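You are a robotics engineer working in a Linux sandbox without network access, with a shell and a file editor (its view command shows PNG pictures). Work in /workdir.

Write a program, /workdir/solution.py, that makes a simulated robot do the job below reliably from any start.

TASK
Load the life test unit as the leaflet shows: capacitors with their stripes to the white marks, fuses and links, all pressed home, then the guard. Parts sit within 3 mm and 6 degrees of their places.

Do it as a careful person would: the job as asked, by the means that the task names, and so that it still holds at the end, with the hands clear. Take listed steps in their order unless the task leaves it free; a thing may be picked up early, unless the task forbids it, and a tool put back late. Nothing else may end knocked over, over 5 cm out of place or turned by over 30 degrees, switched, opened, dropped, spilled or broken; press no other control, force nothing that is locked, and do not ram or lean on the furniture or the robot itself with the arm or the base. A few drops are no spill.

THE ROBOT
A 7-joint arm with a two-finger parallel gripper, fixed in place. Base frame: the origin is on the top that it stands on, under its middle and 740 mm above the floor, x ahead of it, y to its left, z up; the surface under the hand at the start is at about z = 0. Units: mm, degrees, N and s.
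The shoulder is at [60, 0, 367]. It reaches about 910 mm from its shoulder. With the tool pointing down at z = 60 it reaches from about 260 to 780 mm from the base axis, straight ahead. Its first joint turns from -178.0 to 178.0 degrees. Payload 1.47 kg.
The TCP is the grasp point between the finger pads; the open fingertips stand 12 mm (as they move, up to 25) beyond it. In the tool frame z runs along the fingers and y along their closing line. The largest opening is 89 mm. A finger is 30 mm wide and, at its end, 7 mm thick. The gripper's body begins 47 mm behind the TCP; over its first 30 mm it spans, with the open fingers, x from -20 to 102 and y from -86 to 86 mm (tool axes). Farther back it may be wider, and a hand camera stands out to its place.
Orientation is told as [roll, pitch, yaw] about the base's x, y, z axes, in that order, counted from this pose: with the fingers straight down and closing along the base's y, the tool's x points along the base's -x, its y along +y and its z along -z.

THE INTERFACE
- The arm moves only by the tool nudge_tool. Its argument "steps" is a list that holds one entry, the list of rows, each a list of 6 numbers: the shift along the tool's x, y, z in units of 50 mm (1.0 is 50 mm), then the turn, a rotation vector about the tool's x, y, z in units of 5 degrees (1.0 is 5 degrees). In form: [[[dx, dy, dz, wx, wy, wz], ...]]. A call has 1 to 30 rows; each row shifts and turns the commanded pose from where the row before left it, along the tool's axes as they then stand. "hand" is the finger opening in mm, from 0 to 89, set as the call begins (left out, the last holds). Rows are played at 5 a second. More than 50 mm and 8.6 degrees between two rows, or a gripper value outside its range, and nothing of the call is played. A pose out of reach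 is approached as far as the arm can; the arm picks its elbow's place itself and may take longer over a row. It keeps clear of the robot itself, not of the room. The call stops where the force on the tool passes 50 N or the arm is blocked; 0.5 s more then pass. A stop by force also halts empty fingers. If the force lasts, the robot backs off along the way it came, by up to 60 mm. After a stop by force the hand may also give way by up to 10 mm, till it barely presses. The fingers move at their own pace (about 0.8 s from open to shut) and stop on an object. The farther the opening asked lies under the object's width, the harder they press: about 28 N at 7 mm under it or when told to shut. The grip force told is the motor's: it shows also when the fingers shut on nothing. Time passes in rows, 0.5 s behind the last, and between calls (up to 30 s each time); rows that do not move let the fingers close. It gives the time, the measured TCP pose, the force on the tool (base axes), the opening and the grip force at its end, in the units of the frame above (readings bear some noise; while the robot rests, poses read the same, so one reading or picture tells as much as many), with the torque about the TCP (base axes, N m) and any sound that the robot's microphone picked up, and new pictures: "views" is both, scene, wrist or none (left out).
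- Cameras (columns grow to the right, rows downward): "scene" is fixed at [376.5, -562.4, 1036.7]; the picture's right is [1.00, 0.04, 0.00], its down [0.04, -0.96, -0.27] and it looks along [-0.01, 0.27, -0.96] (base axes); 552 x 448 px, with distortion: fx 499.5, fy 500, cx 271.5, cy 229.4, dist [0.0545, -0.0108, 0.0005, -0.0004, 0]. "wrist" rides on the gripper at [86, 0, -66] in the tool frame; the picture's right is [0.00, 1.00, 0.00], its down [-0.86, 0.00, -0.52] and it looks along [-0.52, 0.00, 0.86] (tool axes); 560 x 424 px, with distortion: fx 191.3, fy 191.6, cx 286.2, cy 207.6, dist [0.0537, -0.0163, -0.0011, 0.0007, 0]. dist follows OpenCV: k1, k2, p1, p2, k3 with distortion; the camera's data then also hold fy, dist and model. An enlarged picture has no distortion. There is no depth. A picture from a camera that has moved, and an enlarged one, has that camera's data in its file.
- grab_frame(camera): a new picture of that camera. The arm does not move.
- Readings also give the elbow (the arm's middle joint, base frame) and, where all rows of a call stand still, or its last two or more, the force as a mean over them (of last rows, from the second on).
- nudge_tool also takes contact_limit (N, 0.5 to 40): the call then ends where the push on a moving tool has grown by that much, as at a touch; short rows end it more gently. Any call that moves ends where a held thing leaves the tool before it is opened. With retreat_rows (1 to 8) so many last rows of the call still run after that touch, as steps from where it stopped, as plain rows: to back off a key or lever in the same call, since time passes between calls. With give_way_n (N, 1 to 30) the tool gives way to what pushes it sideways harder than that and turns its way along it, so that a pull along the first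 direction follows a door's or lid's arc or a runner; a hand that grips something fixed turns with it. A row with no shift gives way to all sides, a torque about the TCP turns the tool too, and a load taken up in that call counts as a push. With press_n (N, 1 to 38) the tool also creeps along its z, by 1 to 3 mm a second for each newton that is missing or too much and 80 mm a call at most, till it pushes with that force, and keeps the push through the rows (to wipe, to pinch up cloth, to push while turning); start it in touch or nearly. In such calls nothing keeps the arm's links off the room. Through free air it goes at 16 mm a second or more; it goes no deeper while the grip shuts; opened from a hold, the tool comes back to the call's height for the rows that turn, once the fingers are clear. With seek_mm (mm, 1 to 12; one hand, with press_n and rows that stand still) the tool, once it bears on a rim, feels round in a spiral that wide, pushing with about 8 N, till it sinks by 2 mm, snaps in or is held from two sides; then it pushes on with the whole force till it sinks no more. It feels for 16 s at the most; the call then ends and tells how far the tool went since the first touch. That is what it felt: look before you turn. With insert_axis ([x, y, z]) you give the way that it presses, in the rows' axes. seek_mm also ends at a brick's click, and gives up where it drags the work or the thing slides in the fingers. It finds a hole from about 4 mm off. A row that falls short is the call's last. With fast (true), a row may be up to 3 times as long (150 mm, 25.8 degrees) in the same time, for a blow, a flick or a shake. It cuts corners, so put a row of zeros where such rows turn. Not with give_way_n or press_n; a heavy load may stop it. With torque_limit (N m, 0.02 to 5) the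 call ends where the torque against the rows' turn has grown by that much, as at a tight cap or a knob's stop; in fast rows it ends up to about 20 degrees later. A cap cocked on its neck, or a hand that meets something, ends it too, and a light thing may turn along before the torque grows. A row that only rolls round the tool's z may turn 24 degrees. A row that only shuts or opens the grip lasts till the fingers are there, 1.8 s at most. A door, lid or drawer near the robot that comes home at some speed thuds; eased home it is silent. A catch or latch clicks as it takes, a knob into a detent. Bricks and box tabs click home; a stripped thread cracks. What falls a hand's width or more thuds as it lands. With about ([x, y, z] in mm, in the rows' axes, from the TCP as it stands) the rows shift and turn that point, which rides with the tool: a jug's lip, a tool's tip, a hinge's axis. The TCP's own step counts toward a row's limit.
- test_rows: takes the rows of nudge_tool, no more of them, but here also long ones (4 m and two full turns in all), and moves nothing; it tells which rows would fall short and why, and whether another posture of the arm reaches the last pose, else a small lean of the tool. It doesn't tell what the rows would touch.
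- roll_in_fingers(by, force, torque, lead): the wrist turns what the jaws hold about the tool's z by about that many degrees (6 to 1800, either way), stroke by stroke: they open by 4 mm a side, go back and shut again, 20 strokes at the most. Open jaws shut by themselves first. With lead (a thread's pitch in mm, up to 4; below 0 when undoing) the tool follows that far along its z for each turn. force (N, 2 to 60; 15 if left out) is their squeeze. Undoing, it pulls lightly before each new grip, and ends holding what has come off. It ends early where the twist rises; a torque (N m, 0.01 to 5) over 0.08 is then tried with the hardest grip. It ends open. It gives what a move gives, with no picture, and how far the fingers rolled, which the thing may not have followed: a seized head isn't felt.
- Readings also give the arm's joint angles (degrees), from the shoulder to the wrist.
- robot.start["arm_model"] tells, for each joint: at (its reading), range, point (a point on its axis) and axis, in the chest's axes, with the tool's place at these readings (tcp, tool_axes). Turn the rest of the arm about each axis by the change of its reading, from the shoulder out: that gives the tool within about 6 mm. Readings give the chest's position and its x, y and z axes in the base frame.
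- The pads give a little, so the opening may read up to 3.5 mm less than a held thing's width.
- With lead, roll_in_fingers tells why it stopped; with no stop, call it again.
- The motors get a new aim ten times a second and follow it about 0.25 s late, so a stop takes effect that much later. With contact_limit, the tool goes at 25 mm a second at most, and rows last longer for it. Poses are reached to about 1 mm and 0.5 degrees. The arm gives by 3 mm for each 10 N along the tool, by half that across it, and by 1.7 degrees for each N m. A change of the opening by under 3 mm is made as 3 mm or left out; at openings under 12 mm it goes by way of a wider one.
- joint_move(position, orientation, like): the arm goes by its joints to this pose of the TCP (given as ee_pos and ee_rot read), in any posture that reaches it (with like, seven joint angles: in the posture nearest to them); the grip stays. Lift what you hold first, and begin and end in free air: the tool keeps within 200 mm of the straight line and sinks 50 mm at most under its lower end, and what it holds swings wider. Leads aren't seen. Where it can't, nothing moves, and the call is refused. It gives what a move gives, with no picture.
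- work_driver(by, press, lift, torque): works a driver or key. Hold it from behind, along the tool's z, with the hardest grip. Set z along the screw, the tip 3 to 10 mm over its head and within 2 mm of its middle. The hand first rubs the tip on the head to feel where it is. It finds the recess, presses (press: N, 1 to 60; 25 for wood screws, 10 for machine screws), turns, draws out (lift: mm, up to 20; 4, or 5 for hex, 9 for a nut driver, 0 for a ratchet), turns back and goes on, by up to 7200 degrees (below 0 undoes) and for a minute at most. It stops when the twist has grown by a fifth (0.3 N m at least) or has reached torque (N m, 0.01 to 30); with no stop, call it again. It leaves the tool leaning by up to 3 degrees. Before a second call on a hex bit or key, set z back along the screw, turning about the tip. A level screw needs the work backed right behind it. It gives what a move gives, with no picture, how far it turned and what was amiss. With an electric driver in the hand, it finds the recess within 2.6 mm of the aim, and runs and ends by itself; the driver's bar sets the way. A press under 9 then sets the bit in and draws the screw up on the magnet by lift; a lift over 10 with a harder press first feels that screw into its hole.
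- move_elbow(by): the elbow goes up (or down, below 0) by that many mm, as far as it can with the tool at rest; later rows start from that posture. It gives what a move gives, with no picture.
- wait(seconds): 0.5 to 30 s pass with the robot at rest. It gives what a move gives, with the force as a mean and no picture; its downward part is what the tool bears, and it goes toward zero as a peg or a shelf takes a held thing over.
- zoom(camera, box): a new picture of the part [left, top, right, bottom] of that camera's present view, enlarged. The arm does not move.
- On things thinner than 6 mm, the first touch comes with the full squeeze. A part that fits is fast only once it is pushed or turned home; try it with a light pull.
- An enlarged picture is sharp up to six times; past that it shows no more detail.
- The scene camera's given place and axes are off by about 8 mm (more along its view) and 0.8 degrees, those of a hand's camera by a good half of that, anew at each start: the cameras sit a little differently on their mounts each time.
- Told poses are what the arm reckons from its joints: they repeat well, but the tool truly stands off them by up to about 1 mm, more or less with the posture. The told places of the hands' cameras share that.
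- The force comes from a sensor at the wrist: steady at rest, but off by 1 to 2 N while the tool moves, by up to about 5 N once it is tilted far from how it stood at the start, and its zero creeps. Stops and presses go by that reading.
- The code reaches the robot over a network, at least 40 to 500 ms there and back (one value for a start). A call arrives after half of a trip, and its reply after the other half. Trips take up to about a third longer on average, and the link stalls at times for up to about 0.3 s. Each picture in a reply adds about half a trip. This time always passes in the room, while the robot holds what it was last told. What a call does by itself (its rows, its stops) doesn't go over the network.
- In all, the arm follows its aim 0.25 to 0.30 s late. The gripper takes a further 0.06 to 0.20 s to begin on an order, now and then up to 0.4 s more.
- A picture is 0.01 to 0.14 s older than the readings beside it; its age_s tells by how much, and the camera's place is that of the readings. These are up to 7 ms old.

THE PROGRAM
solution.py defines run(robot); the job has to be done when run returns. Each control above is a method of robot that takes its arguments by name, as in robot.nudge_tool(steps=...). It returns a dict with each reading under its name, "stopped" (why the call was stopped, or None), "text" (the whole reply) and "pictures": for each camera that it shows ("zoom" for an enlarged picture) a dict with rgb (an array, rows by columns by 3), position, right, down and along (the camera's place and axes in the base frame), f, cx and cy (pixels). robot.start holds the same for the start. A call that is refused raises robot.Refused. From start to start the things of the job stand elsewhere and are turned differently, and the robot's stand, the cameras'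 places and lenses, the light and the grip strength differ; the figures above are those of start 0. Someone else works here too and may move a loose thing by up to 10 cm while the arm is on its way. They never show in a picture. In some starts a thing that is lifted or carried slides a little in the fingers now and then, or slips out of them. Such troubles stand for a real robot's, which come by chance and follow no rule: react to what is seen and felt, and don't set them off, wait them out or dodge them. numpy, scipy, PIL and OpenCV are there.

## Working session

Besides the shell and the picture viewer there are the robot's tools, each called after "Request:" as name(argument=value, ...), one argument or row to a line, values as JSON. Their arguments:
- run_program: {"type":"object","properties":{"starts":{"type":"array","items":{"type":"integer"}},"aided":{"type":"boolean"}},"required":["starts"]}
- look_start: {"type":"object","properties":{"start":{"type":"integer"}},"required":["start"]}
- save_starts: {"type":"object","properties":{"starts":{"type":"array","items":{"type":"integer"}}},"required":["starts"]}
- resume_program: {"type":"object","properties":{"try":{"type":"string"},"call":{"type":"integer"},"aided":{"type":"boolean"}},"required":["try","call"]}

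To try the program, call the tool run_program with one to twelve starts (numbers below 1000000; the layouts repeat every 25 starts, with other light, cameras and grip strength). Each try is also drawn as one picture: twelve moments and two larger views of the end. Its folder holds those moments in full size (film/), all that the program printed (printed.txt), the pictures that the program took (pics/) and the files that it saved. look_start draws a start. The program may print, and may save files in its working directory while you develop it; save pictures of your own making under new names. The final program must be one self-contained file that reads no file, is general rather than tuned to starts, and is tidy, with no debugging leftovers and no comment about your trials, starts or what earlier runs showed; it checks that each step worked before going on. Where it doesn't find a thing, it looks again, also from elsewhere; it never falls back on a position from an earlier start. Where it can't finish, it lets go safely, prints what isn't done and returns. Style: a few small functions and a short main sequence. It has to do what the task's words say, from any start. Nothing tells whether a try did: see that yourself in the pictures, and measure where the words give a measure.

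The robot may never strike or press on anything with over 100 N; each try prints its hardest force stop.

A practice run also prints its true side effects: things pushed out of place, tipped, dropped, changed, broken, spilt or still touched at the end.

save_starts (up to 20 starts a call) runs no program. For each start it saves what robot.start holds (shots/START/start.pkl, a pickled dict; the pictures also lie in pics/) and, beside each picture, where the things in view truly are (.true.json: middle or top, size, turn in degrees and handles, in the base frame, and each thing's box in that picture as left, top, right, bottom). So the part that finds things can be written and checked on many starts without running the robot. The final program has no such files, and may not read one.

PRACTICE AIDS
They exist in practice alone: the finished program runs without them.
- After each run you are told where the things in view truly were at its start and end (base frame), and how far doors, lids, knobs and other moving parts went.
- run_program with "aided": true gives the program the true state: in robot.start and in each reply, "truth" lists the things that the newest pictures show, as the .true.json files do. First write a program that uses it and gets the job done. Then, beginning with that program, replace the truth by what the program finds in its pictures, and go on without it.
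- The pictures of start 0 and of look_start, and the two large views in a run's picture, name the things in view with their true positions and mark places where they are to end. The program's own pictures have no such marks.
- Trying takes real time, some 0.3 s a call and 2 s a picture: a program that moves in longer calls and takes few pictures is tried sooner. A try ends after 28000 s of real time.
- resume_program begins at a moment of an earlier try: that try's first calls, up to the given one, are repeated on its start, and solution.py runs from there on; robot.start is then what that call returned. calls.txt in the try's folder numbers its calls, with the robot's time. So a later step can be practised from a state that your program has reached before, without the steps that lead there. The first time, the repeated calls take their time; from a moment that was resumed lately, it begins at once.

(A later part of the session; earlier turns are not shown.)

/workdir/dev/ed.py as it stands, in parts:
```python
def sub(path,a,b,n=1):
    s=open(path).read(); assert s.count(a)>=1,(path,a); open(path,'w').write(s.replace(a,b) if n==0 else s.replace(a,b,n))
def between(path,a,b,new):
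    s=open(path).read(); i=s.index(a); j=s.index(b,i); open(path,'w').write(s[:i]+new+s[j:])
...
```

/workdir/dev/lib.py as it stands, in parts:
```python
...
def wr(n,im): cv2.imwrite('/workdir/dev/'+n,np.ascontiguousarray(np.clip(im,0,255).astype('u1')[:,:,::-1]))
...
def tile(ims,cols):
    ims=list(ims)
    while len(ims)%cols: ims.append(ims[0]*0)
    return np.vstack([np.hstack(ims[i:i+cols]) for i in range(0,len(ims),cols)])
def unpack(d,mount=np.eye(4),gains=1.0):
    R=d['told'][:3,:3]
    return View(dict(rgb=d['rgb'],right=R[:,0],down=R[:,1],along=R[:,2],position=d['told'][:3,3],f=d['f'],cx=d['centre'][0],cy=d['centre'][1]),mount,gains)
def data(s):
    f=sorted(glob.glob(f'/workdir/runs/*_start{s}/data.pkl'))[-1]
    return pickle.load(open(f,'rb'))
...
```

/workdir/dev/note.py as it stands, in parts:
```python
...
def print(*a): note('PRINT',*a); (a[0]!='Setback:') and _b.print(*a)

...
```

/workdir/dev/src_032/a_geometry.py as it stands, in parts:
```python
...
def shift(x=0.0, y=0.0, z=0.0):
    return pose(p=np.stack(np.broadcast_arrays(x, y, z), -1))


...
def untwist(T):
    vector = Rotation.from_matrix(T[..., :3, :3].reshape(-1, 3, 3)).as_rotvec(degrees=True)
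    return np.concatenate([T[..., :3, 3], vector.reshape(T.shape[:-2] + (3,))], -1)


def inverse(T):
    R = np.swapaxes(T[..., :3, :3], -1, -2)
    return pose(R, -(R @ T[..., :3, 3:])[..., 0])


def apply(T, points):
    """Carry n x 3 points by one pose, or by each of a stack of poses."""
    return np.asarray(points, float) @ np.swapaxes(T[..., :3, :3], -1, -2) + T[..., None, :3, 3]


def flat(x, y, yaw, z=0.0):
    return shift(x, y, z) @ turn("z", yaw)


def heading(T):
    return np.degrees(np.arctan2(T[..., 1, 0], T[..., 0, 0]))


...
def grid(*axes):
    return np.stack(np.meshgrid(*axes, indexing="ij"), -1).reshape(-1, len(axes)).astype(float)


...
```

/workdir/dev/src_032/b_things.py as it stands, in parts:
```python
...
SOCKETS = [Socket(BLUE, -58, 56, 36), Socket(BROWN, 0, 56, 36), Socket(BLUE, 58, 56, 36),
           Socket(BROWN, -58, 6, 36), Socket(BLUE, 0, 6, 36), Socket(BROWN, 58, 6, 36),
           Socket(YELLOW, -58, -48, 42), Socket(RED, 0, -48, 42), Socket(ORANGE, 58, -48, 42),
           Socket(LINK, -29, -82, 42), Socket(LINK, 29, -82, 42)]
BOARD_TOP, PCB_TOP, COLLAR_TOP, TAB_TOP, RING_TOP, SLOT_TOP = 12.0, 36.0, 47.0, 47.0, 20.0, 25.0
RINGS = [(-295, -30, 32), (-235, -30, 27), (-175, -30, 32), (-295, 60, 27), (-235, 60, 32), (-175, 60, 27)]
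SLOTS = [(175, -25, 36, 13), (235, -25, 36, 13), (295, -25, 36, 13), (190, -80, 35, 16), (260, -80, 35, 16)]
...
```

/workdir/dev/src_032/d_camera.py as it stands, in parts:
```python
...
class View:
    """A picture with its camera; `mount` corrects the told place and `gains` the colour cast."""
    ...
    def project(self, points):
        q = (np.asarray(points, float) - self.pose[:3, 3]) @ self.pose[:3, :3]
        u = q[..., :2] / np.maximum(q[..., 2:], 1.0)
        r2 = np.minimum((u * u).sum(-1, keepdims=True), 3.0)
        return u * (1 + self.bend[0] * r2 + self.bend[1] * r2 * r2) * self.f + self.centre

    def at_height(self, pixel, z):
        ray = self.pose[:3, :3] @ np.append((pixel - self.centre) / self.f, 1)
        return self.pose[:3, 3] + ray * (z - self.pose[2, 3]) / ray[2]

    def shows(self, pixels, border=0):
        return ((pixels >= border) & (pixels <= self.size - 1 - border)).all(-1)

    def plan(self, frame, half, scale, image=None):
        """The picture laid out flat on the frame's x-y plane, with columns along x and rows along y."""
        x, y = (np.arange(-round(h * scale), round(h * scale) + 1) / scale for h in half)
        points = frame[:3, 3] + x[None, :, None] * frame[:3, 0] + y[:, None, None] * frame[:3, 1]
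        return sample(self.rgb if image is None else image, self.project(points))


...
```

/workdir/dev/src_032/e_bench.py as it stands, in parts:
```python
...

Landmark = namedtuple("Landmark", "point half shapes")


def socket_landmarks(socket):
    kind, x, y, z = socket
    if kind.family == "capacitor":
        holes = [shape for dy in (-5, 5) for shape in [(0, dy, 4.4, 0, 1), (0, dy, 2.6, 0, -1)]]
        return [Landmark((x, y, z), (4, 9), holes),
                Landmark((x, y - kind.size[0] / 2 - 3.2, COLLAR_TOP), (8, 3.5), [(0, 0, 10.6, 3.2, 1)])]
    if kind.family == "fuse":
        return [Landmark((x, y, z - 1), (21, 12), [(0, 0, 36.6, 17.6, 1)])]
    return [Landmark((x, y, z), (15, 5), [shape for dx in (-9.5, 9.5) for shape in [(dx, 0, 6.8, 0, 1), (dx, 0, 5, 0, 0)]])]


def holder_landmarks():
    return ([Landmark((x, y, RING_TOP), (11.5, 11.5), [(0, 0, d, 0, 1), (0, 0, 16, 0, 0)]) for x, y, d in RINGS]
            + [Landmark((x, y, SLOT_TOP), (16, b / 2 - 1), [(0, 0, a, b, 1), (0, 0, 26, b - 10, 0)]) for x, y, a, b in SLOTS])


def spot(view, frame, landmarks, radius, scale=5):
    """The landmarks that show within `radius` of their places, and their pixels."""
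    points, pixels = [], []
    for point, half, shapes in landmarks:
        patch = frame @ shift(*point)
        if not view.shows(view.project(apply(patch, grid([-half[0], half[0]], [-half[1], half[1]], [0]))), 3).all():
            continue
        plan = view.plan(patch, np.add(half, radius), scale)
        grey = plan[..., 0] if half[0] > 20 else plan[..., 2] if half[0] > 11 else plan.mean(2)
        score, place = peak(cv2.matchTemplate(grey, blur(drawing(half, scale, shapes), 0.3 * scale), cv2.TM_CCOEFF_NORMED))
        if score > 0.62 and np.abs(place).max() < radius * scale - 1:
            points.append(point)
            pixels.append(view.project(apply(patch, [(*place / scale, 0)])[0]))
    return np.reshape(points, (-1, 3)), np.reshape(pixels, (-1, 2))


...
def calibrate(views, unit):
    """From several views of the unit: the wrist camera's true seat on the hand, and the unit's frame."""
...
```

View /workdir/dev/a.png

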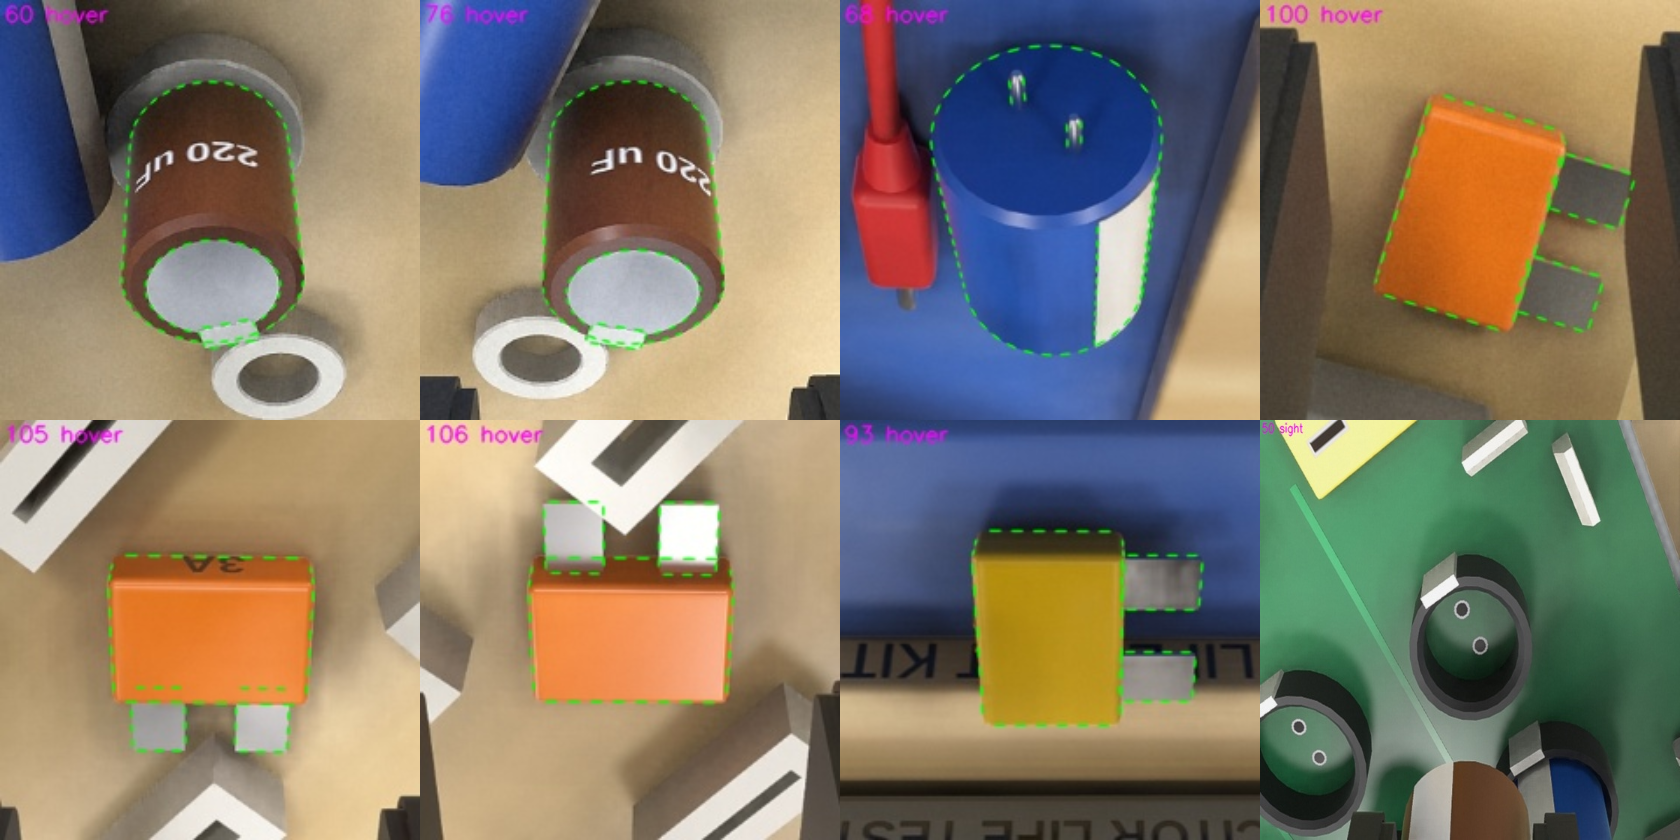

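```bash
cd /workdir; python - <<'E'
import os,re
d='runs/032_start19/'
last=None
for l in open(d+'log.txt'):
    m=re.match(r't(\d+) c(\d+) cpu\d+ \[(\d+)\] (\w+)',l)
    if m:
        t,c,n=int(m[1]),int(m[2]),int(m[3]); w=os.path.getmtime(d+f'n{n:03d}.jpg')
        if last and w-last[2]>150: print(n,m[4],'sim',last[0],t,'calls',c-last[1],'wall',round(w-last[2]))
        last=(t,c,w)
E
sed -n '1671,1700p' runs/032_start19/calls.txt | tr '\n' ';'; grep -c peck runs/032_start*/log.txt
```

```text
101 before sim 1294 1362 calls 44 wall 248
110 held sim 1494 1645 calls 109 wall 912
111 before sim 1645 1789 calls 103 wall 1181
112 home sim 1789 1811 calls 16 wall 170
125 held sim 1931 1969 calls 29 wall 240
126 held sim 1969 2002 calls 26 wall 221
127 held sim 2002 2035 calls 26 wall 221
128 held sim 2035 2068 calls 26 wall 215
129 measure sim 2068 2171 calls 61 wall 306
136 measure sim 2229 2308 calls 42 wall 169
141 measure sim 2342 2423 calls 42 wall 193
148 measure sim 2483 2579 calls 56 wall 319
157 held sim 2652 2722 calls 51 wall 611
158 held sim 2722 2864 calls 106 wall 1402
159 held sim 2864 2925 calls 48 wall 544
160 held sim 2925 2973 calls 37 wall 394
161 measure sim 2973 3133 calls 81 wall 530
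170 held sim 3214 3254 calls 30 wall 231
171 held sim 3254 3288 calls 27 wall 212
172 held sim 3288 3324 calls 28 wall 222
173 held sim 3324 3359 calls 27 wall 212
174 measure sim 3359 3515 calls 96 wall 778
1671 2676.7 s nudge_tool;1672 2679.0 s nudge_tool;1673 2680.0 s nudge_tool;1674 2681.0 s nudge_tool;1675 2682.9 s nudge_tool;1676 2684.9 s nudge_tool;1677 2685.8 s nudge_tool;1678 2686.8 s nudge_tool;1679 2688.3 s nudge_tool;1680 2690.2 s nudge_tool;1681 2691.6 s nudge_tool;1682 2693.0 s nudge_tool;1683 2694.4 s nudge_tool;1684 2695.8 s nudge_tool;1685 2697.2 s nudge_tool;1686 2698.6 s nudge_tool;1687 2699.9 s nudge_tool;1688 2701.3 s nudge_tool;1689 2702.7 s nudge_tool;1690 2703.9 s nudge_tool;1691 2704.8 s nudge_tool;1692 2706.1 s nudge_tool;1693 2707.4 s nudge_tool;1694 2708.7 s nudge_tool;1695 2710.1 s nudge_tool;1696 2711.5 s nudge_tool;1697 2712.9 s nudge_tool;1698 2714.3 s nudge_tool;1699 2715.7 s nudge_tool;1700 2717.1 s nudge_tool;runs/032_start1/log.txt:63
runs/032_start14/log.txt:35
runs/032_start15/log.txt:42
runs/032_start19/log.txt:230
runs/032_start2/log.txt:36
runs/032_start20/log.txt:16
runs/032_start22/log.txt:45
runs/032_start23/log.txt:31
runs/032_start24/log.txt:35
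runs/032_start29/log.txt:23
runs/032_start41/log.txt:48
runs/032_start7/log.txt:33
```

```bash
cd /workdir; awk '/===== 6/{p=1} /===== 8/{p=0} p' runs/032_start19/log.txt | grep -vE "find_unit|stock|PRINT|hover|measure|grip |down|push|refused" | cut -c1-165 | awk '/ease/{n++; if(n>2) next} !/ease/{n=0} {print}' | head -90
```

```text
t1266 c770 cpu157  ===== 6 call 770
t1266 c770 cpu157  MOVE socket6 yellow fuse [602.37  13.22  14.06] True True 9.23 36.90 52.42 0.79 [ 531.7 -233.2   56.9    0.1   -0.     4.6] 28.80 38.80
t1287 c784 cpu158 [098] held yellow fuse at [602.2  13.2  59.2] z[ 0.79 -0.61  0.  ] sup 0.99 col 0.66 mar 0 [-1.2  0.4  0.4  0.6  0.1  0.1] | err [ 0.8  0.6 -1.8] t
t1294 c788 cpu158 [099] held yellow fuse at [ 528.3 -200.7  105.4] z[-0.    0.01  1.  ] sup 0.9 col 0.47 mar 0 [-1.4  1.8 -1.  -0.4 -0.1  0.1] | err [-0.7 -0.7 -1.2]
t1294 c789 cpu158 [100] sight socket6 0 [0. 0.] 0.95
t1300 c792 cpu159  settle [-0.28 -0.    0.03  0.23  0.26  0.01]
t1304 c794 cpu159  peck 1.50 [0.35 0.11 6.58] True [0.2  0.1  0.8  0.03 0.01 0.01]
t1305 c795 cpu159  peck 3.50 [0.54 0.08 6.5 ] True [ 0.2   0.4   0.5  -0.05  0.01 -0.01]
t1309 c798 cpu159  peck 1.50 [-0.69  0.07  6.6 ] True [-0.3   0.3   0.2  -0.05 -0.04  0.05]
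t1311 c799 cpu159  peck 3.50 [-0.99  0.57  6.6 ] True [-0.4   0.3   0.9  -0.03 -0.02  0.05]
t1315 c802 cpu159  peck 1.50 [-0.09 -0.99  6.28] True [ 0.1   0.1   0.3  -0.09  0.    0.01]
t1317 c803 cpu159  peck 3.50 [-0.14 -1.01  6.33] True [ 0.4  -0.3   0.3  -0.13 -0.03  0.04]
t1321 c806 cpu159  peck 1.50 [0.44 0.68 6.5 ] True [ 0.5   0.3  -0.1  -0.1   0.03 -0.03]
t1322 c807 cpu159  peck 3.50 [0.44 0.78 6.5 ] True [ 0.5   0.3   0.6  -0.05  0.04 -0.04]
t1326 c810 cpu159  peck 1.50 [-0.43 -0.01  6.48] True [ 0.4   0.5   0.1  -0.08  0.03 -0.03]
t1328 c811 cpu159  peck 3.50 [-0.33 -0.01  6.48] True [ 0.1   0.5   0.8  -0.06  0.02 -0.01]
t1333 c814 cpu159  peck 1.50 [ 1.94 -0.02  6.3 ] True [ 0.5   0.5   0.4  -0.05  0.05 -0.07]
t1334 c815 cpu159  peck 3.50 [ 1.49 -0.22  6.3 ] True [ 0.1   0.6   0.9  -0.05  0.03 -0.03]
t1339 c818 cpu159  peck 1.50 [-0.79 -1.69  5.48] True [ 0.3  -0.6   0.   -0.08  0.    0.01]
t1340 c819 cpu159  peck 3.50 [-1.24 -1.74  4.58] True [-0.1  -0.5   1.   -0.09  0.02 -0.04]
t1342 c820 cpu159    ease [-1.9 -1.3  2.4 -0.5  0.1 -0. ] [-1.5 -1.8  4.5 -0.2 -0.1 -0.1] [ 0.3  -0.9   4.   -0.24  0.05 -0.08]
t1343 c821 cpu159    ease [-2.6 -1.2  1.2 -0.5  0.1 -0.9] [-2.  -1.8  3.7 -0.4 -0.2 -1. ] [ 0.7  -2.1   4.7  -0.24  0.01  0.03]
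t1352 c827 cpu159  sink [-1.87 -2.02  1.89] True [-0.3, 0.0, 0.3]
t1362 c833 cpu159 [101] before press
t1366 c835 cpu159  touch [0.08 0.18 7.89] [-0.9, 0.3, 0.7]
t1386 c850 cpu159 [102] home yellow fuse at [ 530.  -234.2   51.1] z[-0.01 -0.    1.  ] sup 0.79 col 0.98 mar 0 True 1.29 [ 1.4  0.4 -0.  -0.   0.3 -0. ] | err [ 0. 
t1386 c850 cpu159  ===== 7 call 850
t1386 c850 cpu160  MOVE socket7 red fuse [276.77  -8.85   1.77] False True 5.87 7.11 7.50 0.13 [558.5  58.5  15.   52.5 -90.6 -90.6] 28.80 38.80
t1410 c863 cpu161 [104] held red fuse at [276.8  -8.1  46.1] z[ 0.99 -0.15  0.  ] sup 1.0 col 0.99 mar 0 [ 0.3 -0.1  0.3  0.1 -0.2  0.2] | err [-0.7  1.7 -2.9] tilt 
t1419 c871 cpu161  SOUND ['heard: thud']
t1460 c900 cpu171  MOVE socket7 red fuse [604.    42.69  14.23] True True 8.45 52.68 37.42 -0.61 [ 473.4 -238.3   56.8    0.1    0.1 -175.5] 28.80 38.80
t1486 c914 cpu172 [107] held red fuse at [605.7  42.8  58.5] z[-0.87 -0.49 -0.01] sup 1.0 col 0.89 mar 0 [-0.4  0.5 -0.9 -0.4 -0.  -0. ] | err [ 1.6  0.5 -2.4] tilt 
t1494 c920 cpu172 [108] held red fuse at [ 471.9 -213.   113.6] z[-0. -0.  1.] sup 0.93 col 0.99 mar 0 [-0.1 -0.8 -2.5 -0.5 -0.1  0.1] | err [-0.1 -2.  -4. ] tilt 1 
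t1494 c921 cpu172 [109] sight socket7 1 [-1.49  0.24] 0.48
t1500 c924 cpu172  settle [-0.04  0.12  0.02 -0.15 -0.02  0.1 ]
t1504 c926 cpu172  peck 1.50 [ 0.18 -0.23  3.62] True [-0.1   0.3   0.5  -0.03 -0.02  0.01]
t1506 c927 cpu172  peck 3.50 [-0.42  0.17  3.82] True [ 0.1   0.1   0.9   0.01  0.02 -0.01]
t1507 c928 cpu172    ease [ 0.9 -0.5  1.6  0.   0.2  0. ] [ 0.2  0.3  3.8  0.2  0.3 -0. ] [ 0.2   0.4   4.3  -0.1   0.07 -0.02]
t1509 c929 cpu172    ease [ 1.6 -1.1  0.5  0.   0.2 -0.2] [ 0.4  0.   3.8  0.4  0.3 -0.1] [ 1.1  -1.6   5.4  -0.11 -0.05 -0.01]
t1522 c939 cpu172  peck 1.50 [ 0.45 -2.13  3.55] True [ 0.4   0.2   0.3  -0.05  0.05 -0.03]
t1524 c940 cpu172  peck 3.50 [ 0.35 -2.14  3.55] True [ 0.5  -0.4   0.7  -0.07  0.   -0.01]
t1525 c941 cpu172    ease [ 0.3  1.8  1.4  0.3  0.  -0.4] [-0.2  2.2  3.6  0.1 -0.1 -0.4] [ 0.9  -0.8   3.7  -0.19  0.   -0.02]
t1527 c942 cpu172    ease [ 0.8  1.6  0.   0.3  0.  -0.8] [-0.2  2.2  3.5  0.2 -0.1 -0.4] [ 0.4  -0.1   6.1  -0.21  0.05 -0.03]
t1540 c952 cpu172  peck 1.50 [ 0.36 -0.99  3.7 ] True [0.   0.3  0.7  0.   0.   0.01]
t1541 c953 cpu172  peck 3.50 [ 0.26 -1.19  3.6 ] True [-0.2  -0.1   1.    0.05 -0.03  0.02]
t1542 c954 cpu172    ease [ 0.4  0.9  1.4 -0.5  0.   0.1] [-0.2  1.2  3.6  0.1  0.3 -0. ] [ 0.4  -0.4   4.6  -0.11  0.04  0.02]
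t1544 c955 cpu172    ease [ 1.1  0.5  0.4 -0.5  0.   0.2] [-0.2  1.1  3.6  0.1  0.3  0. ] [ 0.7   0.4   6.8  -0.1   0.06  0.01]
t1557 c965 cpu172  peck 1.50 [-0.36  0.43  3.56] True [-0.1   0.2   0.4  -0.03  0.    0.02]
t1559 c966 cpu172  peck 3.50 [-0.06  0.53  3.56] True [ 0.3   0.4   0.9  -0.04  0.02 -0.01]
t1560 c967 cpu172    ease [ 0.5 -0.9  1.4  0.1  0.2 -0.1] [-0.1 -0.6  3.8  0.4  0.3 -0.1] [ 0.5   0.    4.3  -0.11  0.04  0.01]
t1562 c968 cpu172    ease [ 1.2 -1.3  0.3  0.1  0.2 -0.1] [-0.  -0.5  3.7  0.5  0.3 -0.1] [ 0.8   1.1   6.5  -0.16  0.05  0.01]
t1575 c978 cpu172  peck 1.50 [ 0.46 -0.16  3.66] True [ 0.2   0.1   0.4  -0.01  0.01  0.01]
t1577 c979 cpu172  peck 3.50 [ 0.66 -0.36  3.66] True [-0.4   0.    1.2   0.04 -0.03  0.04]
t1578 c980 cpu172    ease [-0.1  0.1  1.5  0.1  0.1  0.2] [-0.7  0.5  3.7  0.3  0.3  0.4] [ 1.    0.2   4.1  -0.09  0.01  0.02]
t1580 c981 cpu172    ease [ 0.4 -0.4  0.3  0.1  0.1  0.2] [-0.7  0.5  3.7  0.4  0.3  0.3] [ 0.5   0.5   6.2  -0.11  0.03  0.03]
t1593 c991 cpu172  peck 1.50 [0.33 1.5  3.68] True [ 0.2   0.    0.8  -0.03  0.05 -0.02]
t1594 c992 cpu172  peck 3.50 [0.48 1.5  3.68] True [ 0.5   0.1   0.6  -0.04  0.05 -0.02]
t1596 c993 cpu172    ease [-0.1 -1.8  1.5 -0.1  0.4  0.1] [-0.5 -1.4  3.7  0.2  0.4  0.1] [ 0.7  -0.6   3.9  -0.13  0.06 -0.01]
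t1597 c994 cpu172    ease [ 0.5 -2.1  0.2 -0.1  0.4 -0.2] [-0.5 -1.5  3.7  0.2  0.5  0.2] [ 1.2   0.5   6.5  -0.1   0.1  -0.02]
t1610 c1004 cpu173  peck 1.50 [-0.49 -1.33  3.52] True [ 0.3   0.2   0.8  -0.01  0.03 -0.02]
t1612 c1005 cpu173  peck 3.50 [-0.39 -1.43  3.52] True [ 0.4   0.1   0.8   0.01  0.04 -0.02]
t1613 c1006 cpu173    ease [1.  1.1 1.3 0.  0.  0.2] [0.6 1.1 3.5 0.2 0.2 0.1] [ 0.4  -0.2   4.3  -0.09 -0.02 -0.01]
t1614 c1007 cpu173    ease [ 1.7  0.7  0.2  0.   0.  -0. ] [ 0.6  1.2  3.5  0.6  0.3 -0.3] [ 0.6   0.    6.2  -0.1   0.02  0.04]
t1628 c1017 cpu173  peck 1.50 [0.32 1.33 3.46] True [-0.2   0.2   0.9   0.01 -0.02  0.02]
t1630 c1018 cpu173  peck 3.50 [0.28 2.08 3.65] True [-0.2   0.2   0.8   0.02 -0.03  0.03]
t1631 c1019 cpu173    ease [ 0.1 -2.4  1.4  0.3  0.2  0. ] [-0.6 -1.8  3.7  0.2  0.2 -0.1] [ 0.2  -0.6   4.5  -0.05 -0.04  0.  ]
t1633 c1020 cpu173    ease [ 0.8 -2.7  0.4  0.3  0.2 -0. ] [-0.6 -1.8  3.7  0.2  0.2  0. ] [ 0.9   0.3   6.5  -0.08  0.01  0.04]
t1645 c1030 cpu173 [110] held red fuse at [ 471.8 -234.6   61.5] z[-0.01 -0.    1.  ] sup 0.92 col 0.9 mar 0 [-0.2 -0.6 -2.1 -0.5 -0.1 -0.1] | err [-0.1 -1.6 -3.1] t
t1648 c1032 cpu173  peck 1.50 [-0.97  1.65  3.79] True [0.2  0.4  1.   0.03 0.01 0.  ]
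t1649 c1033 cpu173  peck 3.50 [-0.83  1.32  3.74] True [ 0.1  -0.3   0.4   0.01  0.01  0.  ]
t1651 c1034 cpu173    ease [ 1.2 -1.7  1.5  0.1  0.   0. ] [ 0.6 -1.3  3.7  0.1  0.1 -0.1] [ 0.2  -0.6   4.5  -0.07 -0.04  0.01]
t1652 c1035 cpu173    ease [ 2.  -2.   0.5  0.1  0.   0.1] [ 0.6 -1.3  3.7  0.1  0.3 -0.1] [ 0.5   0.4   6.8  -0.03 -0.07  0.02]
t1666 c1045 cpu173  peck 1.50 [ 0.41 -0.69  3.68] True [ 0.1   0.3   1.3   0.04  0.03 -0.01]
t1667 c1046 cpu173  peck 3.50 [ 0.23 -0.95  3.59] True [ 0.   -0.5   0.6   0.05 -0.01  0.02]
t1669 c1047 cpu173    ease [ 0.4  0.6  1.4  0.   0.1 -0.1] [-0.   0.8  3.7  0.4  0.3 -0.1] [ 0.2  -0.2   5.1  -0.02  0.04  0.01]
t1670 c1048 cpu173    ease [ 1.2  0.2  0.6  0.   0.1 -0. ] [0.  0.7 3.7 0.4 0.3 0. ] [ 0.5   0.4   7.3  -0.01 -0.01  0.06]
t1684 c1058 cpu173  peck 1.50 [-0.42 -0.26  3.59] True [ 0.4   0.1   1.2   0.06  0.05 -0.02]
t1685 c1059 cpu173  peck 3.50 [-0.37 -0.36  3.59] True [ 0.3   0.    1.4   0.07  0.05 -0.02]
t1687 c1060 cpu173    ease [ 0.9  0.   1.4  0.  -0.1 -0.2] [ 0.2  0.5  3.6  0.3  0.2 -0.2] [ 0.5  -0.5   4.6  -0.02 -0.02 -0.01]
t1688 c1061 cpu173    ease [ 1.6 -0.4  0.4  0.  -0.1 -0.4] [ 0.2  0.4  3.6  0.3  0.2 -0.1] [ 1.2   0.6   6.8  -0.06  0.09 -0.02]
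t1702 c1071 cpu173  peck 1.50 [0.97 0.27 3.55] True [ 0.5  -0.3   1.    0.08  0.07 -0.04]
t1703 c1072 cpu173  peck 3.50 [1.17 0.37 3.55] True [ 0.5  -0.3   1.3   0.1   0.09 -0.05]
t1704 c1073 cpu173    ease [-0.7 -0.6  1.3 -0.1 -0.1 -0.1] [-0.7 -0.4  3.5  0.3  0.3 -0.2] [ 0.9  -0.7   4.7  -0.02  0.06  0.01]
t1706 c1074 cpu173    ease [-0.1 -0.9  0.4 -0.1 -0.1 -0.2] [-0.6 -0.4  3.6  0.4  0.3 -0.1] [ 1.4   0.4   6.7  -0.05  0.08 -0.01]
t1720 c1084 cpu173  peck 1.50 [-0.51  2.58  3.68] True [ 0.7   0.1   1.5   0.08  0.1  -0.06]
t1721 c1085 cpu173  peck 3.50 [-0.16  2.38  3.68] True [ 0.4   0.    1.5   0.1   0.05 -0.03]
t1723 c1086 cpu173    ease [ 0.5 -2.7  1.5  0.2 -0.1 -0.2] [-0.  -2.3  3.7  0.5  0.1 -0.3] [ 0.9  -1.2   4.6   0.01 -0.01 -0.02]
t1724 c1087 cpu173    ease [ 1.1 -2.9  0.5  0.2 -0.1 -0.6] [ 0.  -2.4  3.7  0.5  0.2 -0.2] [ 1.2   0.5   6.8  -0.04 -0.03 -0.01]
t1737 c1097 cpu174  peck 1.50 [0.65 1.03 3.74] True [ 0.5  -0.2   1.3   0.13  0.06 -0.03]
t1739 c1098 cpu174  peck 3.50 [0.25 0.63 3.74] True [ 0.3   0.1   1.6   0.09  0.04 -0.01]
```

```bash
cd /workdir; python - <<'E'
import re,glob,collections
# pecks per insertion, for fuses/links/caps
out=collections.defaultdict(list)
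for f in sorted(glob.glob('runs/03[02]_start*/log.txt')):
    cur=None
    for l in open(f):
        m=re.search(r'MOVE socket(\d+) (\w+ \w+|link|guard) \[.*?\] (\w+) (\w+) ([\d.]+) ([\d.]+) ([\d.]+) (-?[\d.]+)',l)
        if m:
            cur=[f[5:].split('/')[0],m[2],m[3],float(m[7]),float(m[8]),0,0]
            if m[3]=='True': out[m[2].split()[-1]].append(cur)
        elif cur and ' peck 1.50' in l: cur[5]+=1
        elif cur and ' ease ' in l: cur[6]+=1
for k,v in out.items():
    print(k,len(v),sorted(c[5] for c in v)[-40:])
    if k=='fuse': print([(c[0][-7:],c[3],c[4],c[5]) for c in v if c[5]>5])
E
```

```text
capacitor 150 [1, 1, 1, 1, 1, 1, 1, 1, 1, 1, 1, 1, 1, 1, 1, 1, 1, 1, 1, 1, 1, 1, 1, 1, 1, 1, 1, 1, 1, 1, 1, 1, 1, 1, 1, 1, 1, 1, 1, 1]
fuse 86 [1, 1, 1, 1, 1, 1, 1, 2, 2, 2, 2, 3, 3, 3, 3, 3, 4, 4, 4, 5, 5, 6, 6, 6, 6, 7, 7, 7, 8, 8, 8, 9, 10, 11, 12, 16, 16, 40, 40, 40]
[('start10', 52.43, -0.79, 6), ('start10', 52.43, 0.79, 12), ('start17', 52.46, -0.79, 8), ('_start6', 37.29, -0.61, 11), ('_start1', 30.05, -0.5, 16), ('start14', 22.54, -0.38, 9), ('start15', 37.41, -0.61, 8), ('start19', 52.42, 0.79, 7), ('start19', 37.42, -0.61, 16), ('start19', 52.42, 0.79, 40), ('start19', 52.42, 0.79, 6), ('start19', 52.42, 0.79, 40), ('start19', 52.42, 0.79, 40), ('_start2', 45.0, -0.71, 7), ('start22', 52.45, -0.79, 7), ('start22', 52.45, 0.79, 10), ('start23', 44.99, 0.71, 8), ('start24', 45.08, -0.71, 6), ('start41', 36.11, -0.59, 6)]
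link 46 [1, 1, 1, 1, 1, 1, 1, 1, 1, 1, 1, 1, 1, 1, 1, 1, 1, 1, 1, 1, 1, 1, 1, 2, 2, 2, 2, 2, 2, 2, 2, 2, 2, 2, 3, 3, 3, 7, 8, 12]
```

```bash
cd /workdir/dev; export OMP_NUM_THREADS=1 OPENBLAS_NUM_THREADS=1; cat off.py; ls ../runs/032_start19/pics | sed -n '1,6p'; grep -m1 "sight socket8" ../runs/032_start19/log.txt; ls ../runs/032_start19/pics | grep -E "^12(1|2)"; cat ../runs/032_start19/pics/$(ls ../runs/032_start19/pics | grep -E "^12.._zoom.json" | head -1) | head -c 700
```

```text
exec(open('/workdir/dev/lib.py').read())
def note(*a): pass
def offline(run,state):
    S=pickle.load(open(f'/workdir/runs/{run}/state{state}.pkl','rb')); st=pickle.load(open(f'/workdir/runs/{run}/start.pkl','rb'))
    class R: start=st
    hand=Hand(R()); eye=Eye(hand); b=Bench(hand,eye)
    eye.mount,eye.gains,b.unit,b.kit,b.leaflet,b.level=S['mount'],S['gains'],S['unit'],S['kit'],S['leaf'],S.get('level',0.)
    b.parts=[Part([k for k in KINDS if k[:2]==t[:2]][0],T) for t,T in S['parts']]
    b.filled=[SOCKETS[i] for i in S.get('filled',[])]
    return Worker(b)
000_scene.json
000_scene.png
000_wrist.json
000_wrist.png
002_scene.json
002_scene.png
t1931 c1220 cpu184 [124] sight socket8 0 [0. 0.] 0.95
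1214_zoom.json
1214_zoom.png
1219_zoom.json
1219_zoom.png
1226_zoom.json
1226_zoom.png
1229_zoom.json
1229_zoom.png
{"position": [465.9, -152.3, 196.7], "right": [0.9964, 0.0846, 0.0012], "down": [0.0718, -0.8533, 0.5164], "along": [0.0447, -0.5145, -0.8564], "f": 908.2, "cx": 297.7, "cy": 225.6, "age_s": 0.1}
```

```bash
cd /workdir/dev; export OMP_NUM_THREADS=1 OPENBLAS_NUM_THREADS=1; cat > sl.py <<'E'
exec(open('/workdir/dev/lib.py').read())
import re
recs=[]
for d in sorted(glob.glob('/workdir/runs/03[02]_start*')):
    L=open(d+'/log.txt').read().split('\n'); pics=sorted((int(os.path.basename(f).split('_')[0]),f) for f in glob.glob(d+'/pics/*_zoom.png'))
    for i,l in enumerate(L):
        m=re.match(r't\d+ c(\d+) cpu\d+ \[(\d+)\] sight socket(\d+) (\d) \[(.*?)\] ([\d.]+)',l)
        if not m or not 6<=int(m[3])<=8: continue
        c,n,so=int(m[1]),int(m[2]),int(m[3]); ref=cv2.imread(f'{d}/n{n:03d}.jpg').astype('f4')
        f=min((f for k,f in pics if c-60<=k<=c+3),key=lambda f:np.abs(cv2.imread(f).astype('f4')-ref).mean())
        S=pickle.load(open(f'{d}/state{so}.pkl','rb')); J=json.load(open(f[:-3]+'json')); J['rgb']=cv2.imread(f)[...,::-1]
        at=None;np_=0
        for l2 in L[i+1:]:
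            if ' peck 1.5' in l2: np_+=1
            if ' sink ' in l2: at=np.array(re.search(r'\[(.*?)\]',l2)[1].split(),float); break
            if 'SETBACK' in l2: break
        recs.append(dict(d=d[-11:],so=so,pic=J,mount=S['mount'],gains=S['gains'],unit=S['unit'],found=int(m[4]),off=np.array(m[5].split(),float),steep=float(m[6]),at=at,pecks=np_))
pickle.dump(recs,open('sights.pkl','wb')); print(len(recs))
E
python sl.py; cat > sl2.py <<'E'
exec(open('/workdir/dev/lib.py').read())
recs=pickle.load(open('sights.pkl','rb')); ims=[]
for r in sorted(recs,key=lambda r:r['steep']):
    v=View(r['pic'],r['mount'],r['gains']); so=SOCKETS[r['so']]
    p=v.plan(r['unit']@shift(so.x,so.y,so.z),(22,13),4.3)[::-1]; p=np.clip(p,0,255).astype('u1').copy()
    cv2.putText(p,f"{r['steep']:.2f} f{r['found']} p{r['pecks']}",(2,10),0,.35,(255,0,255),1); ims.append(p)
wr('a.png',tile(ims,10))
E
python sl2.py
```

```text
77
```

View /workdir/dev/a.png

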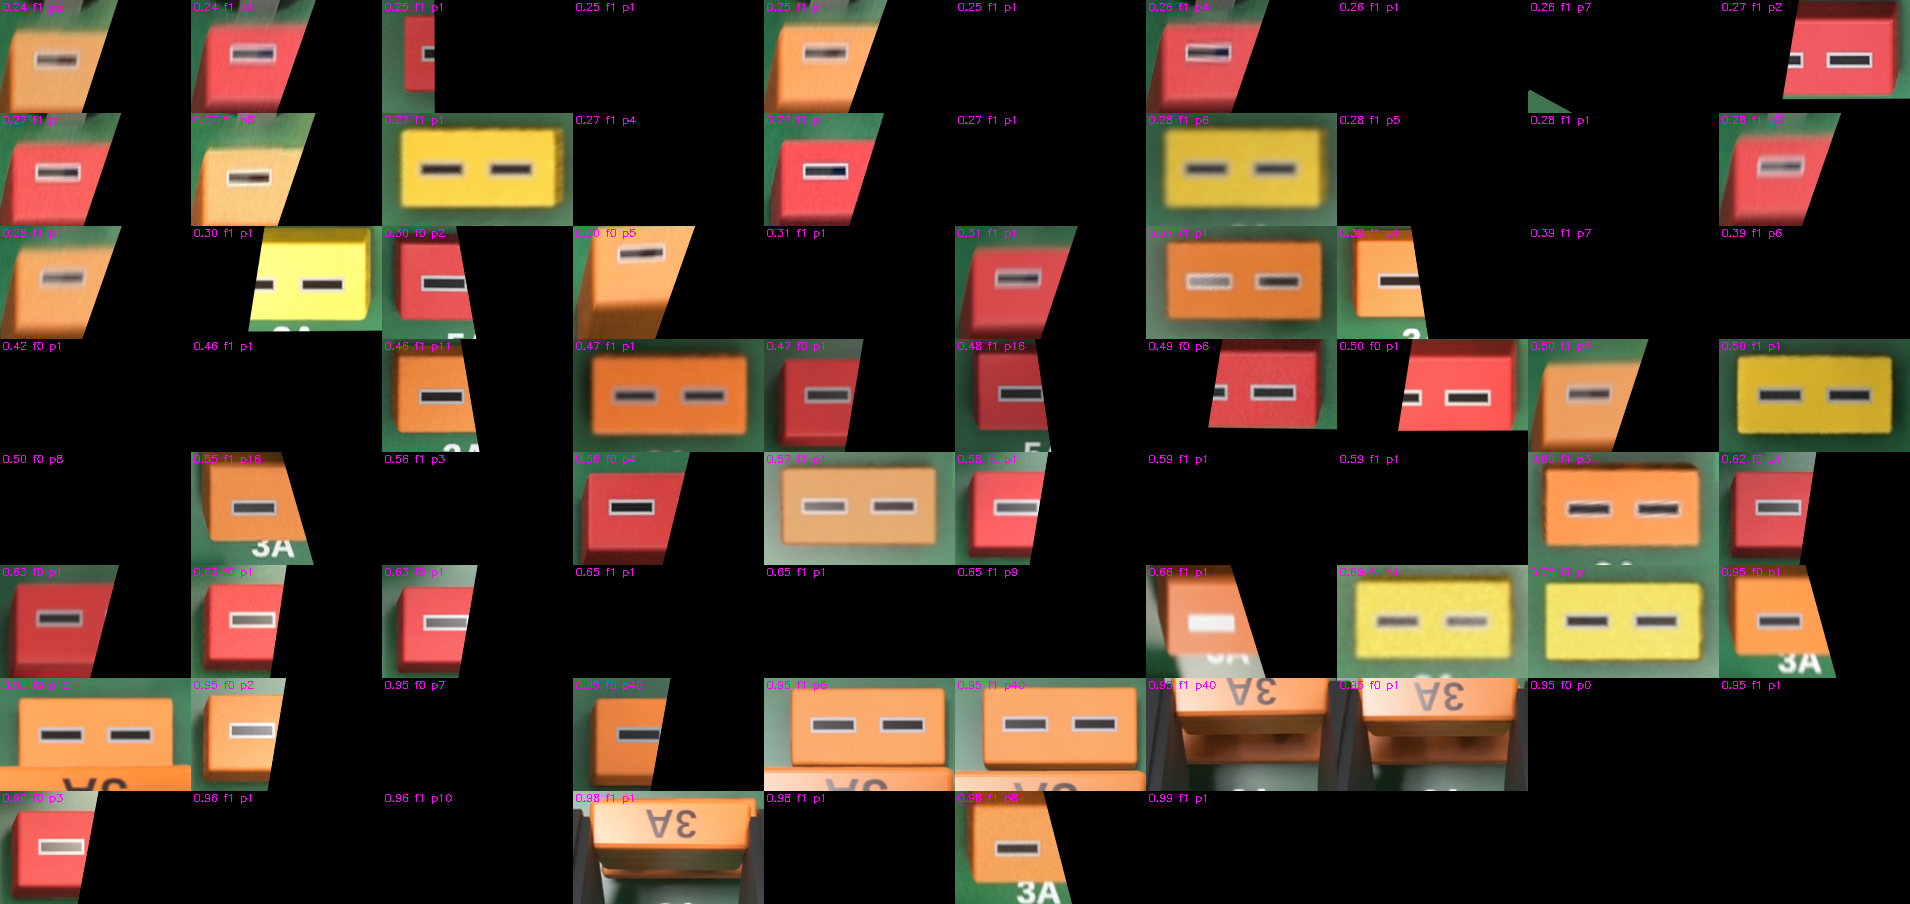

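```bash
cd /workdir; export OMP_NUM_THREADS=1 OPENBLAS_NUM_THREADS=1; python - <<'E'
exec(open('dev/ed.py').read())
sub(E,'''Landmark = namedtuple("Landmark", "point half shapes")
''','''Landmark = namedtuple("Landmark", "point half shapes channels")
GREY, BLUENESS, PALENESS = (0.33, 0.33, 0.33), (0, 0, 1), (-1, 0, 1)
''')
between(E,'def socket_landmarks','def spot(','''def socket_landmarks(socket):
    """The socket's holes, and the white mark if it has one."""
    kind, x, y, z = socket
    if kind.family == "capacitor":
        holes = [shape for dy in (-5, 5) for shape in [(0, dy, 4.4, 0, 1), (0, dy, 2.6, 0, -1)]]
        return [Landmark((x, y, z), (4, 9), holes, GREY),
                Landmark((x, y - kind.size[0] / 2 - 3.2, COLLAR_TOP), (8, 3.5), [(0, 0, 10.6, 3.2, 1)], GREY)]
    if kind.family == "fuse":
        return [Landmark((x, y, z), (16, 5), [(dx, 0, 10.9, 3.7, 1) for dx in (-8, 8)], PALENESS)]
    holes = [shape for dx in (-9.5, 9.5) for shape in [(dx, 0, 6.8, 0, 1), (dx, 0, 5, 0, 0)]]
    return [Landmark((x, y, z), (15, 5), holes, BLUENESS)]


def holder_landmarks():
    return ([Landmark((x, y, RING_TOP), (11.5, 11.5), [(0, 0, d, 0, 1), (0, 0, 16, 0, 0)], BLUENESS) for x, y, d in RINGS]
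            + [Landmark((x, y, SLOT_TOP), (16, b / 2 - 1), [(0, 0, a, b, 1), (0, 0, 26, b - 10, 0)], BLUENESS)
               for x, y, a, b in SLOTS])


''')
sub(E,'for point, half, shapes in landmarks:','for point, half, shapes, channels in landmarks:')
sub(E,'''        plan = view.plan(patch, np.add(half, radius), scale)
        grey = plan[..., 0] if half[0] > 20 else plan[..., 2] if half[0] > 11 else plan.mean(2)
''','''        grey = view.plan(patch, np.add(half, radius), scale) @ np.float32(channels)
''')
E
cat dev/ed.py; grep -n "def spot(" -A3 src/e_bench.py; cd dev; python - <<'E'
exec(open('lib.py').read())
d=data(0); print({k:(type(v).__name__,len(v) if hasattr(v,'__len__') else '') for k,v in d.items()})
E
```

```text
def sub(path,a,b,n=1):
    s=open(path).read(); assert s.count(a)>=1,(path,a); open(path,'w').write(s.replace(a,b) if n==0 else s.replace(a,b,n))
def between(path,a,b,new):
    s=open(path).read(); i=s.index(a); j=s.index(b,i); open(path,'w').write(s[:i]+new+s[j:])
A,B,C,D,E,F,G,H,I,J=(__import__('glob').glob(f'/workdir/src/{c}_*.py')[0] for c in 'abcdefghij')
85:def spot(view, frame, landmarks, radius, scale=5):
86-    """The landmarks that show within `radius` of their places, and their pixels."""
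87-    points, pixels = [], []
88-    for point, half, shapes, channels in landmarks:
{'start': ('dict', 16), 'close': ('list', 12), 'cal': ('list', 5), 'survey': ('list', 6), 'unit': ('ndarray', 4), 'kit': ('ndarray', 4), 'leaf': ('ndarray', 4), 'mount': ('ndarray', 4), 'gains': ('ndarray', 3), 'end': ('list', 16)}
```

```bash
cd /workdir/dev; export OMP_NUM_THREADS=1 OPENBLAS_NUM_THREADS=1; cat > sl3.py <<'E'
exec(open('lib.py').read())
def outline(so): return [Landmark((so.x,so.y,so.z-1),(21,12),[(0,0,36.6,17.6,1)],(1,0,0))]
res={'slit':[],'out':[]}; tot=0
for s in range(25):
    d=data(s); views=[unpack(x) for x in d['cal']]
    u0=flat(*d['unit'][:2,3],heading(d['unit']))
    try: mount,unit,gains=calibrate(views,u0)
    except Setback as e: print(s,e); continue
    dm=untwist(inverse(d['mount'])@mount); 
    if np.abs(dm[:3]).max()>.8 or np.abs(dm[3:]).max()>.25: print(s,'mount change',dm.round(2))
    for x in d['cal']:
        v=unpack(x,mount,gains)
        for so in SOCKETS[6:9]:
            tot+=1
            for k,lm in (('slit',socket_landmarks(so)),('out',outline(so))):
                p,u=spot(v,unit,lm,4)
                if len(p): q=apply(unit,p)[0]; res[k].append((v.at_height(u[0],q[2])-q)@unit[:3,:2])
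for k,v in res.items(): v=np.array(v); print(k,len(v),tot,v.mean(0),v.std(0),np.abs(v).max(0))
n=0
for r in pickle.load(open('sights.pkl','rb')):
    v=View(r['pic'],r['mount'],r['gains']); so=SOCKETS[r['so']]; o=[]
    if not v.shows(v.project(apply(r['unit'],grid([so.x-17,so.x+17],[so.y-5,so.y+5],[42])))).all(): continue
    for lm in (socket_landmarks(so),outline(so)):
        p,u=spot(v,r['unit'],lm,4)
        if len(p): q=apply(r['unit'],p)[0]; o.append((v.at_height(u[0],q[2])-q)[:2].round(1))
        else: o.append(None)
    print(r['d'],r['so'],r['steep'],o)
E
python sl3.py
```

```text
slit 356 375 [-0.01  0.01] [0.14 0.12] [0.7  0.54]
out 342 375 [0.03 0.03] [0.2  0.15] [0.82 0.49]
/030_start0 6 0.75 [array([-0.2,  0.3]), array([-0.1,  0.2])]
030_start10 6 0.28 [array([-0.2,  0.1]), array([0.1, 0.1])]
030_start10 8 0.95 [array([ 0. , -0.1]), None]
030_start14 8 0.47 [array([0.1, 0.2]), array([0.3, 0.3])]
/030_start5 6 0.27 [array([-0.3,  0. ]), array([0. , 0.1])]
032_start15 6 0.5 [array([ 0.1, -0.1]), array([0., 0.])]
032_start15 8 0.6 [array([-0.1, -0. ]), array([-0.2, -0. ])]
032_start19 8 0.98 [None, None]
032_start19 8 0.95 [array([-1.8, -2.4]), array([-1.7, -2.7])]
032_start19 8 0.95 [array([-2. , -2.6]), array([-1.9, -2.9])]
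032_start19 8 0.95 [None, None]
032_start19 8 0.95 [None, None]
032_start22 8 0.37 [array([ 0.5, -0.2]), array([ 0.6, -0.1])]
032_start23 6 0.69 [array([-0.1,  0.1]), array([ 0., -0.])]
032_start24 8 0.57 [array([0.3, 0.4]), array([0.1, 0.5])]
```

```bash
cd /workdir/dev; export OMP_NUM_THREADS=1 OPENBLAS_NUM_THREADS=1; python - <<'E'
exec(open('lib.py').read())
for d in sorted(glob.glob('../runs/032_start*')):
    S=pickle.load(open(d+'/state0.pkl','rb')); print(d[-7:],untwist(S['mount']).round(1),S['unit'][:3,3].round(1),S['unit'][:3,2].round(3))
for i in range(9):
    S=pickle.load(open(f'../runs/032_start19/state{i}.pkl','rb')); print(i,S['unit'][:3,3].round(1),heading(S['unit']).round(1))
E
grep -E "sight|find_unit" ../runs/032_start19/log.txt | cut -c1-80 | head -24
```

```text
_start1 [-1.2 -3.1 -4.8  0.3  0.5 -0.3] [494.8  86.2  -1. ] [-0. -0.  1.]
start14 [-0.2 -2.6  3.7 -0.1 -0.2 -0.2] [512.7  96.1  -0.5] [0. 0. 1.]
start15 [ 0.2  5.1  6.7 -0.   0.3  0.4] [479.1  26.   -0.6] [-0. -0.  1.]
start19 [ 3.  -1.2 -3.3 -1.1  0.2  0.8] [ 477.  -285.4   -1.4] [-0. -0.  1.]
_start2 [-4.3 -1.  -0.2 -0.1  0.1  0.1] [ 392.5 -299.8   -0.9] [ 0. -0.  1.]
start20 [ 1.8 -0.5  3.9 -0.1 -0.2  0.4] [ 392.5 -299.8    0.1] [-0. -0.  1.]
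start22 [ 2.8 -3.1  2.2  0.3  0.4  0.3] [ 392.9 -300.8   -0.3] [-0.  0.  1.]
start23 [ 0.6 -1.6 -5.   0.2  0.4 -0.6] [ 392.2 -300.8   -0.3] [0. 0. 1.]
start24 [ 2.9 -0.2  1.2  0.1  0.1 -0.1] [ 392.5 -300.9   -1.1] [-0. -0.  1.]
start29 [-0.4 -5.3  2.4 -0.4 -0.   0.2] [490.5  65.6  -0.2] [-0. -0.  1.]
start41 [-3.  -2.2  6.7 -0.   0.3  0.3] [527.5   6.5  -1.8] [0.   0.02 1.  ]
_start7 [-1.   2.4  6.2 -0.1  0.4 -0.5] [ 537.3 -241.2   -0.7] [0. 0. 1.]
0 [ 477.  -285.4   -1.4] -175.5
1 [ 477.  -286.1   -1.4] -175.4
2 [ 476.9 -286.1   -1.4] -175.4
3 [ 477.1 -286.4   -1.4] -175.4
4 [ 477.5 -285.7   -1.4] -175.4
5 [ 477.5 -285.6   -1.4] -175.4
6 [ 477.8 -285.6   -1.4] -175.4
7 [ 477.4 -286.1   -1.4] -175.4
8 [ 477.7 -285.7   -1.4] -175.5
t334 c200 cpu78  find_unit 0.58 0.60 0.00
t357 c215 cpu78 [029] sight socket0 2 [0.99 0.55] 0.89
t495 c301 cpu89  find_unit 0.59 0.12 0.00
t516 c316 cpu90 [039] sight socket1 2 [ 1.18 -0.11] 0.89
t635 c386 cpu103  find_unit 0.67 0.46 0.00
t657 c401 cpu104 [049] sight socket2 2 [ 0.75 -0.8 ] 0.89
t823 c498 cpu121  find_unit 0.63 0.73 0.00
t847 c514 cpu122 [064] sight socket3 2 [-1.13  0.14] 0.89
t1016 c613 cpu143  find_unit 0.63 0.16 0.00
t1038 c629 cpu144 [080] sight socket4 2 [-0.81 -1.01] 0.89
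t1199 c727 cpu156  find_unit 0.61 0.25 0.00
t1222 c743 cpu157 [094] sight socket5 2 [-1.15 -1.82] 0.89
t1270 c773 cpu158  find_unit 0.60 0.46 0.00
t1294 c789 cpu158 [100] sight socket6 0 [0. 0.] 0.95
t1426 c876 cpu161  find_unit 0.57 0.06 0.00
t1466 c903 cpu171  find_unit 0.58 0.43 0.00
t1494 c921 cpu172 [109] sight socket7 1 [-1.49  0.24] 0.48
t1897 c1200 cpu183  find_unit 0.59 0.58 0.00
t1931 c1220 cpu184 [124] sight socket8 0 [0. 0.] 0.95
t2134 c1364 cpu187  find_unit 0.56 0.56 0.00
t2177 c1391 cpu198  find_unit 0.64 0.75 0.00
t2198 c1404 cpu201  find_unit 0.56 0.60 0.00
t2229 c1422 cpu202 [135] sight socket8 1 [-1.67 -2.59] 0.98
t2272 c1440 cpu204  find_unit 0.55 0.61 0.00
```

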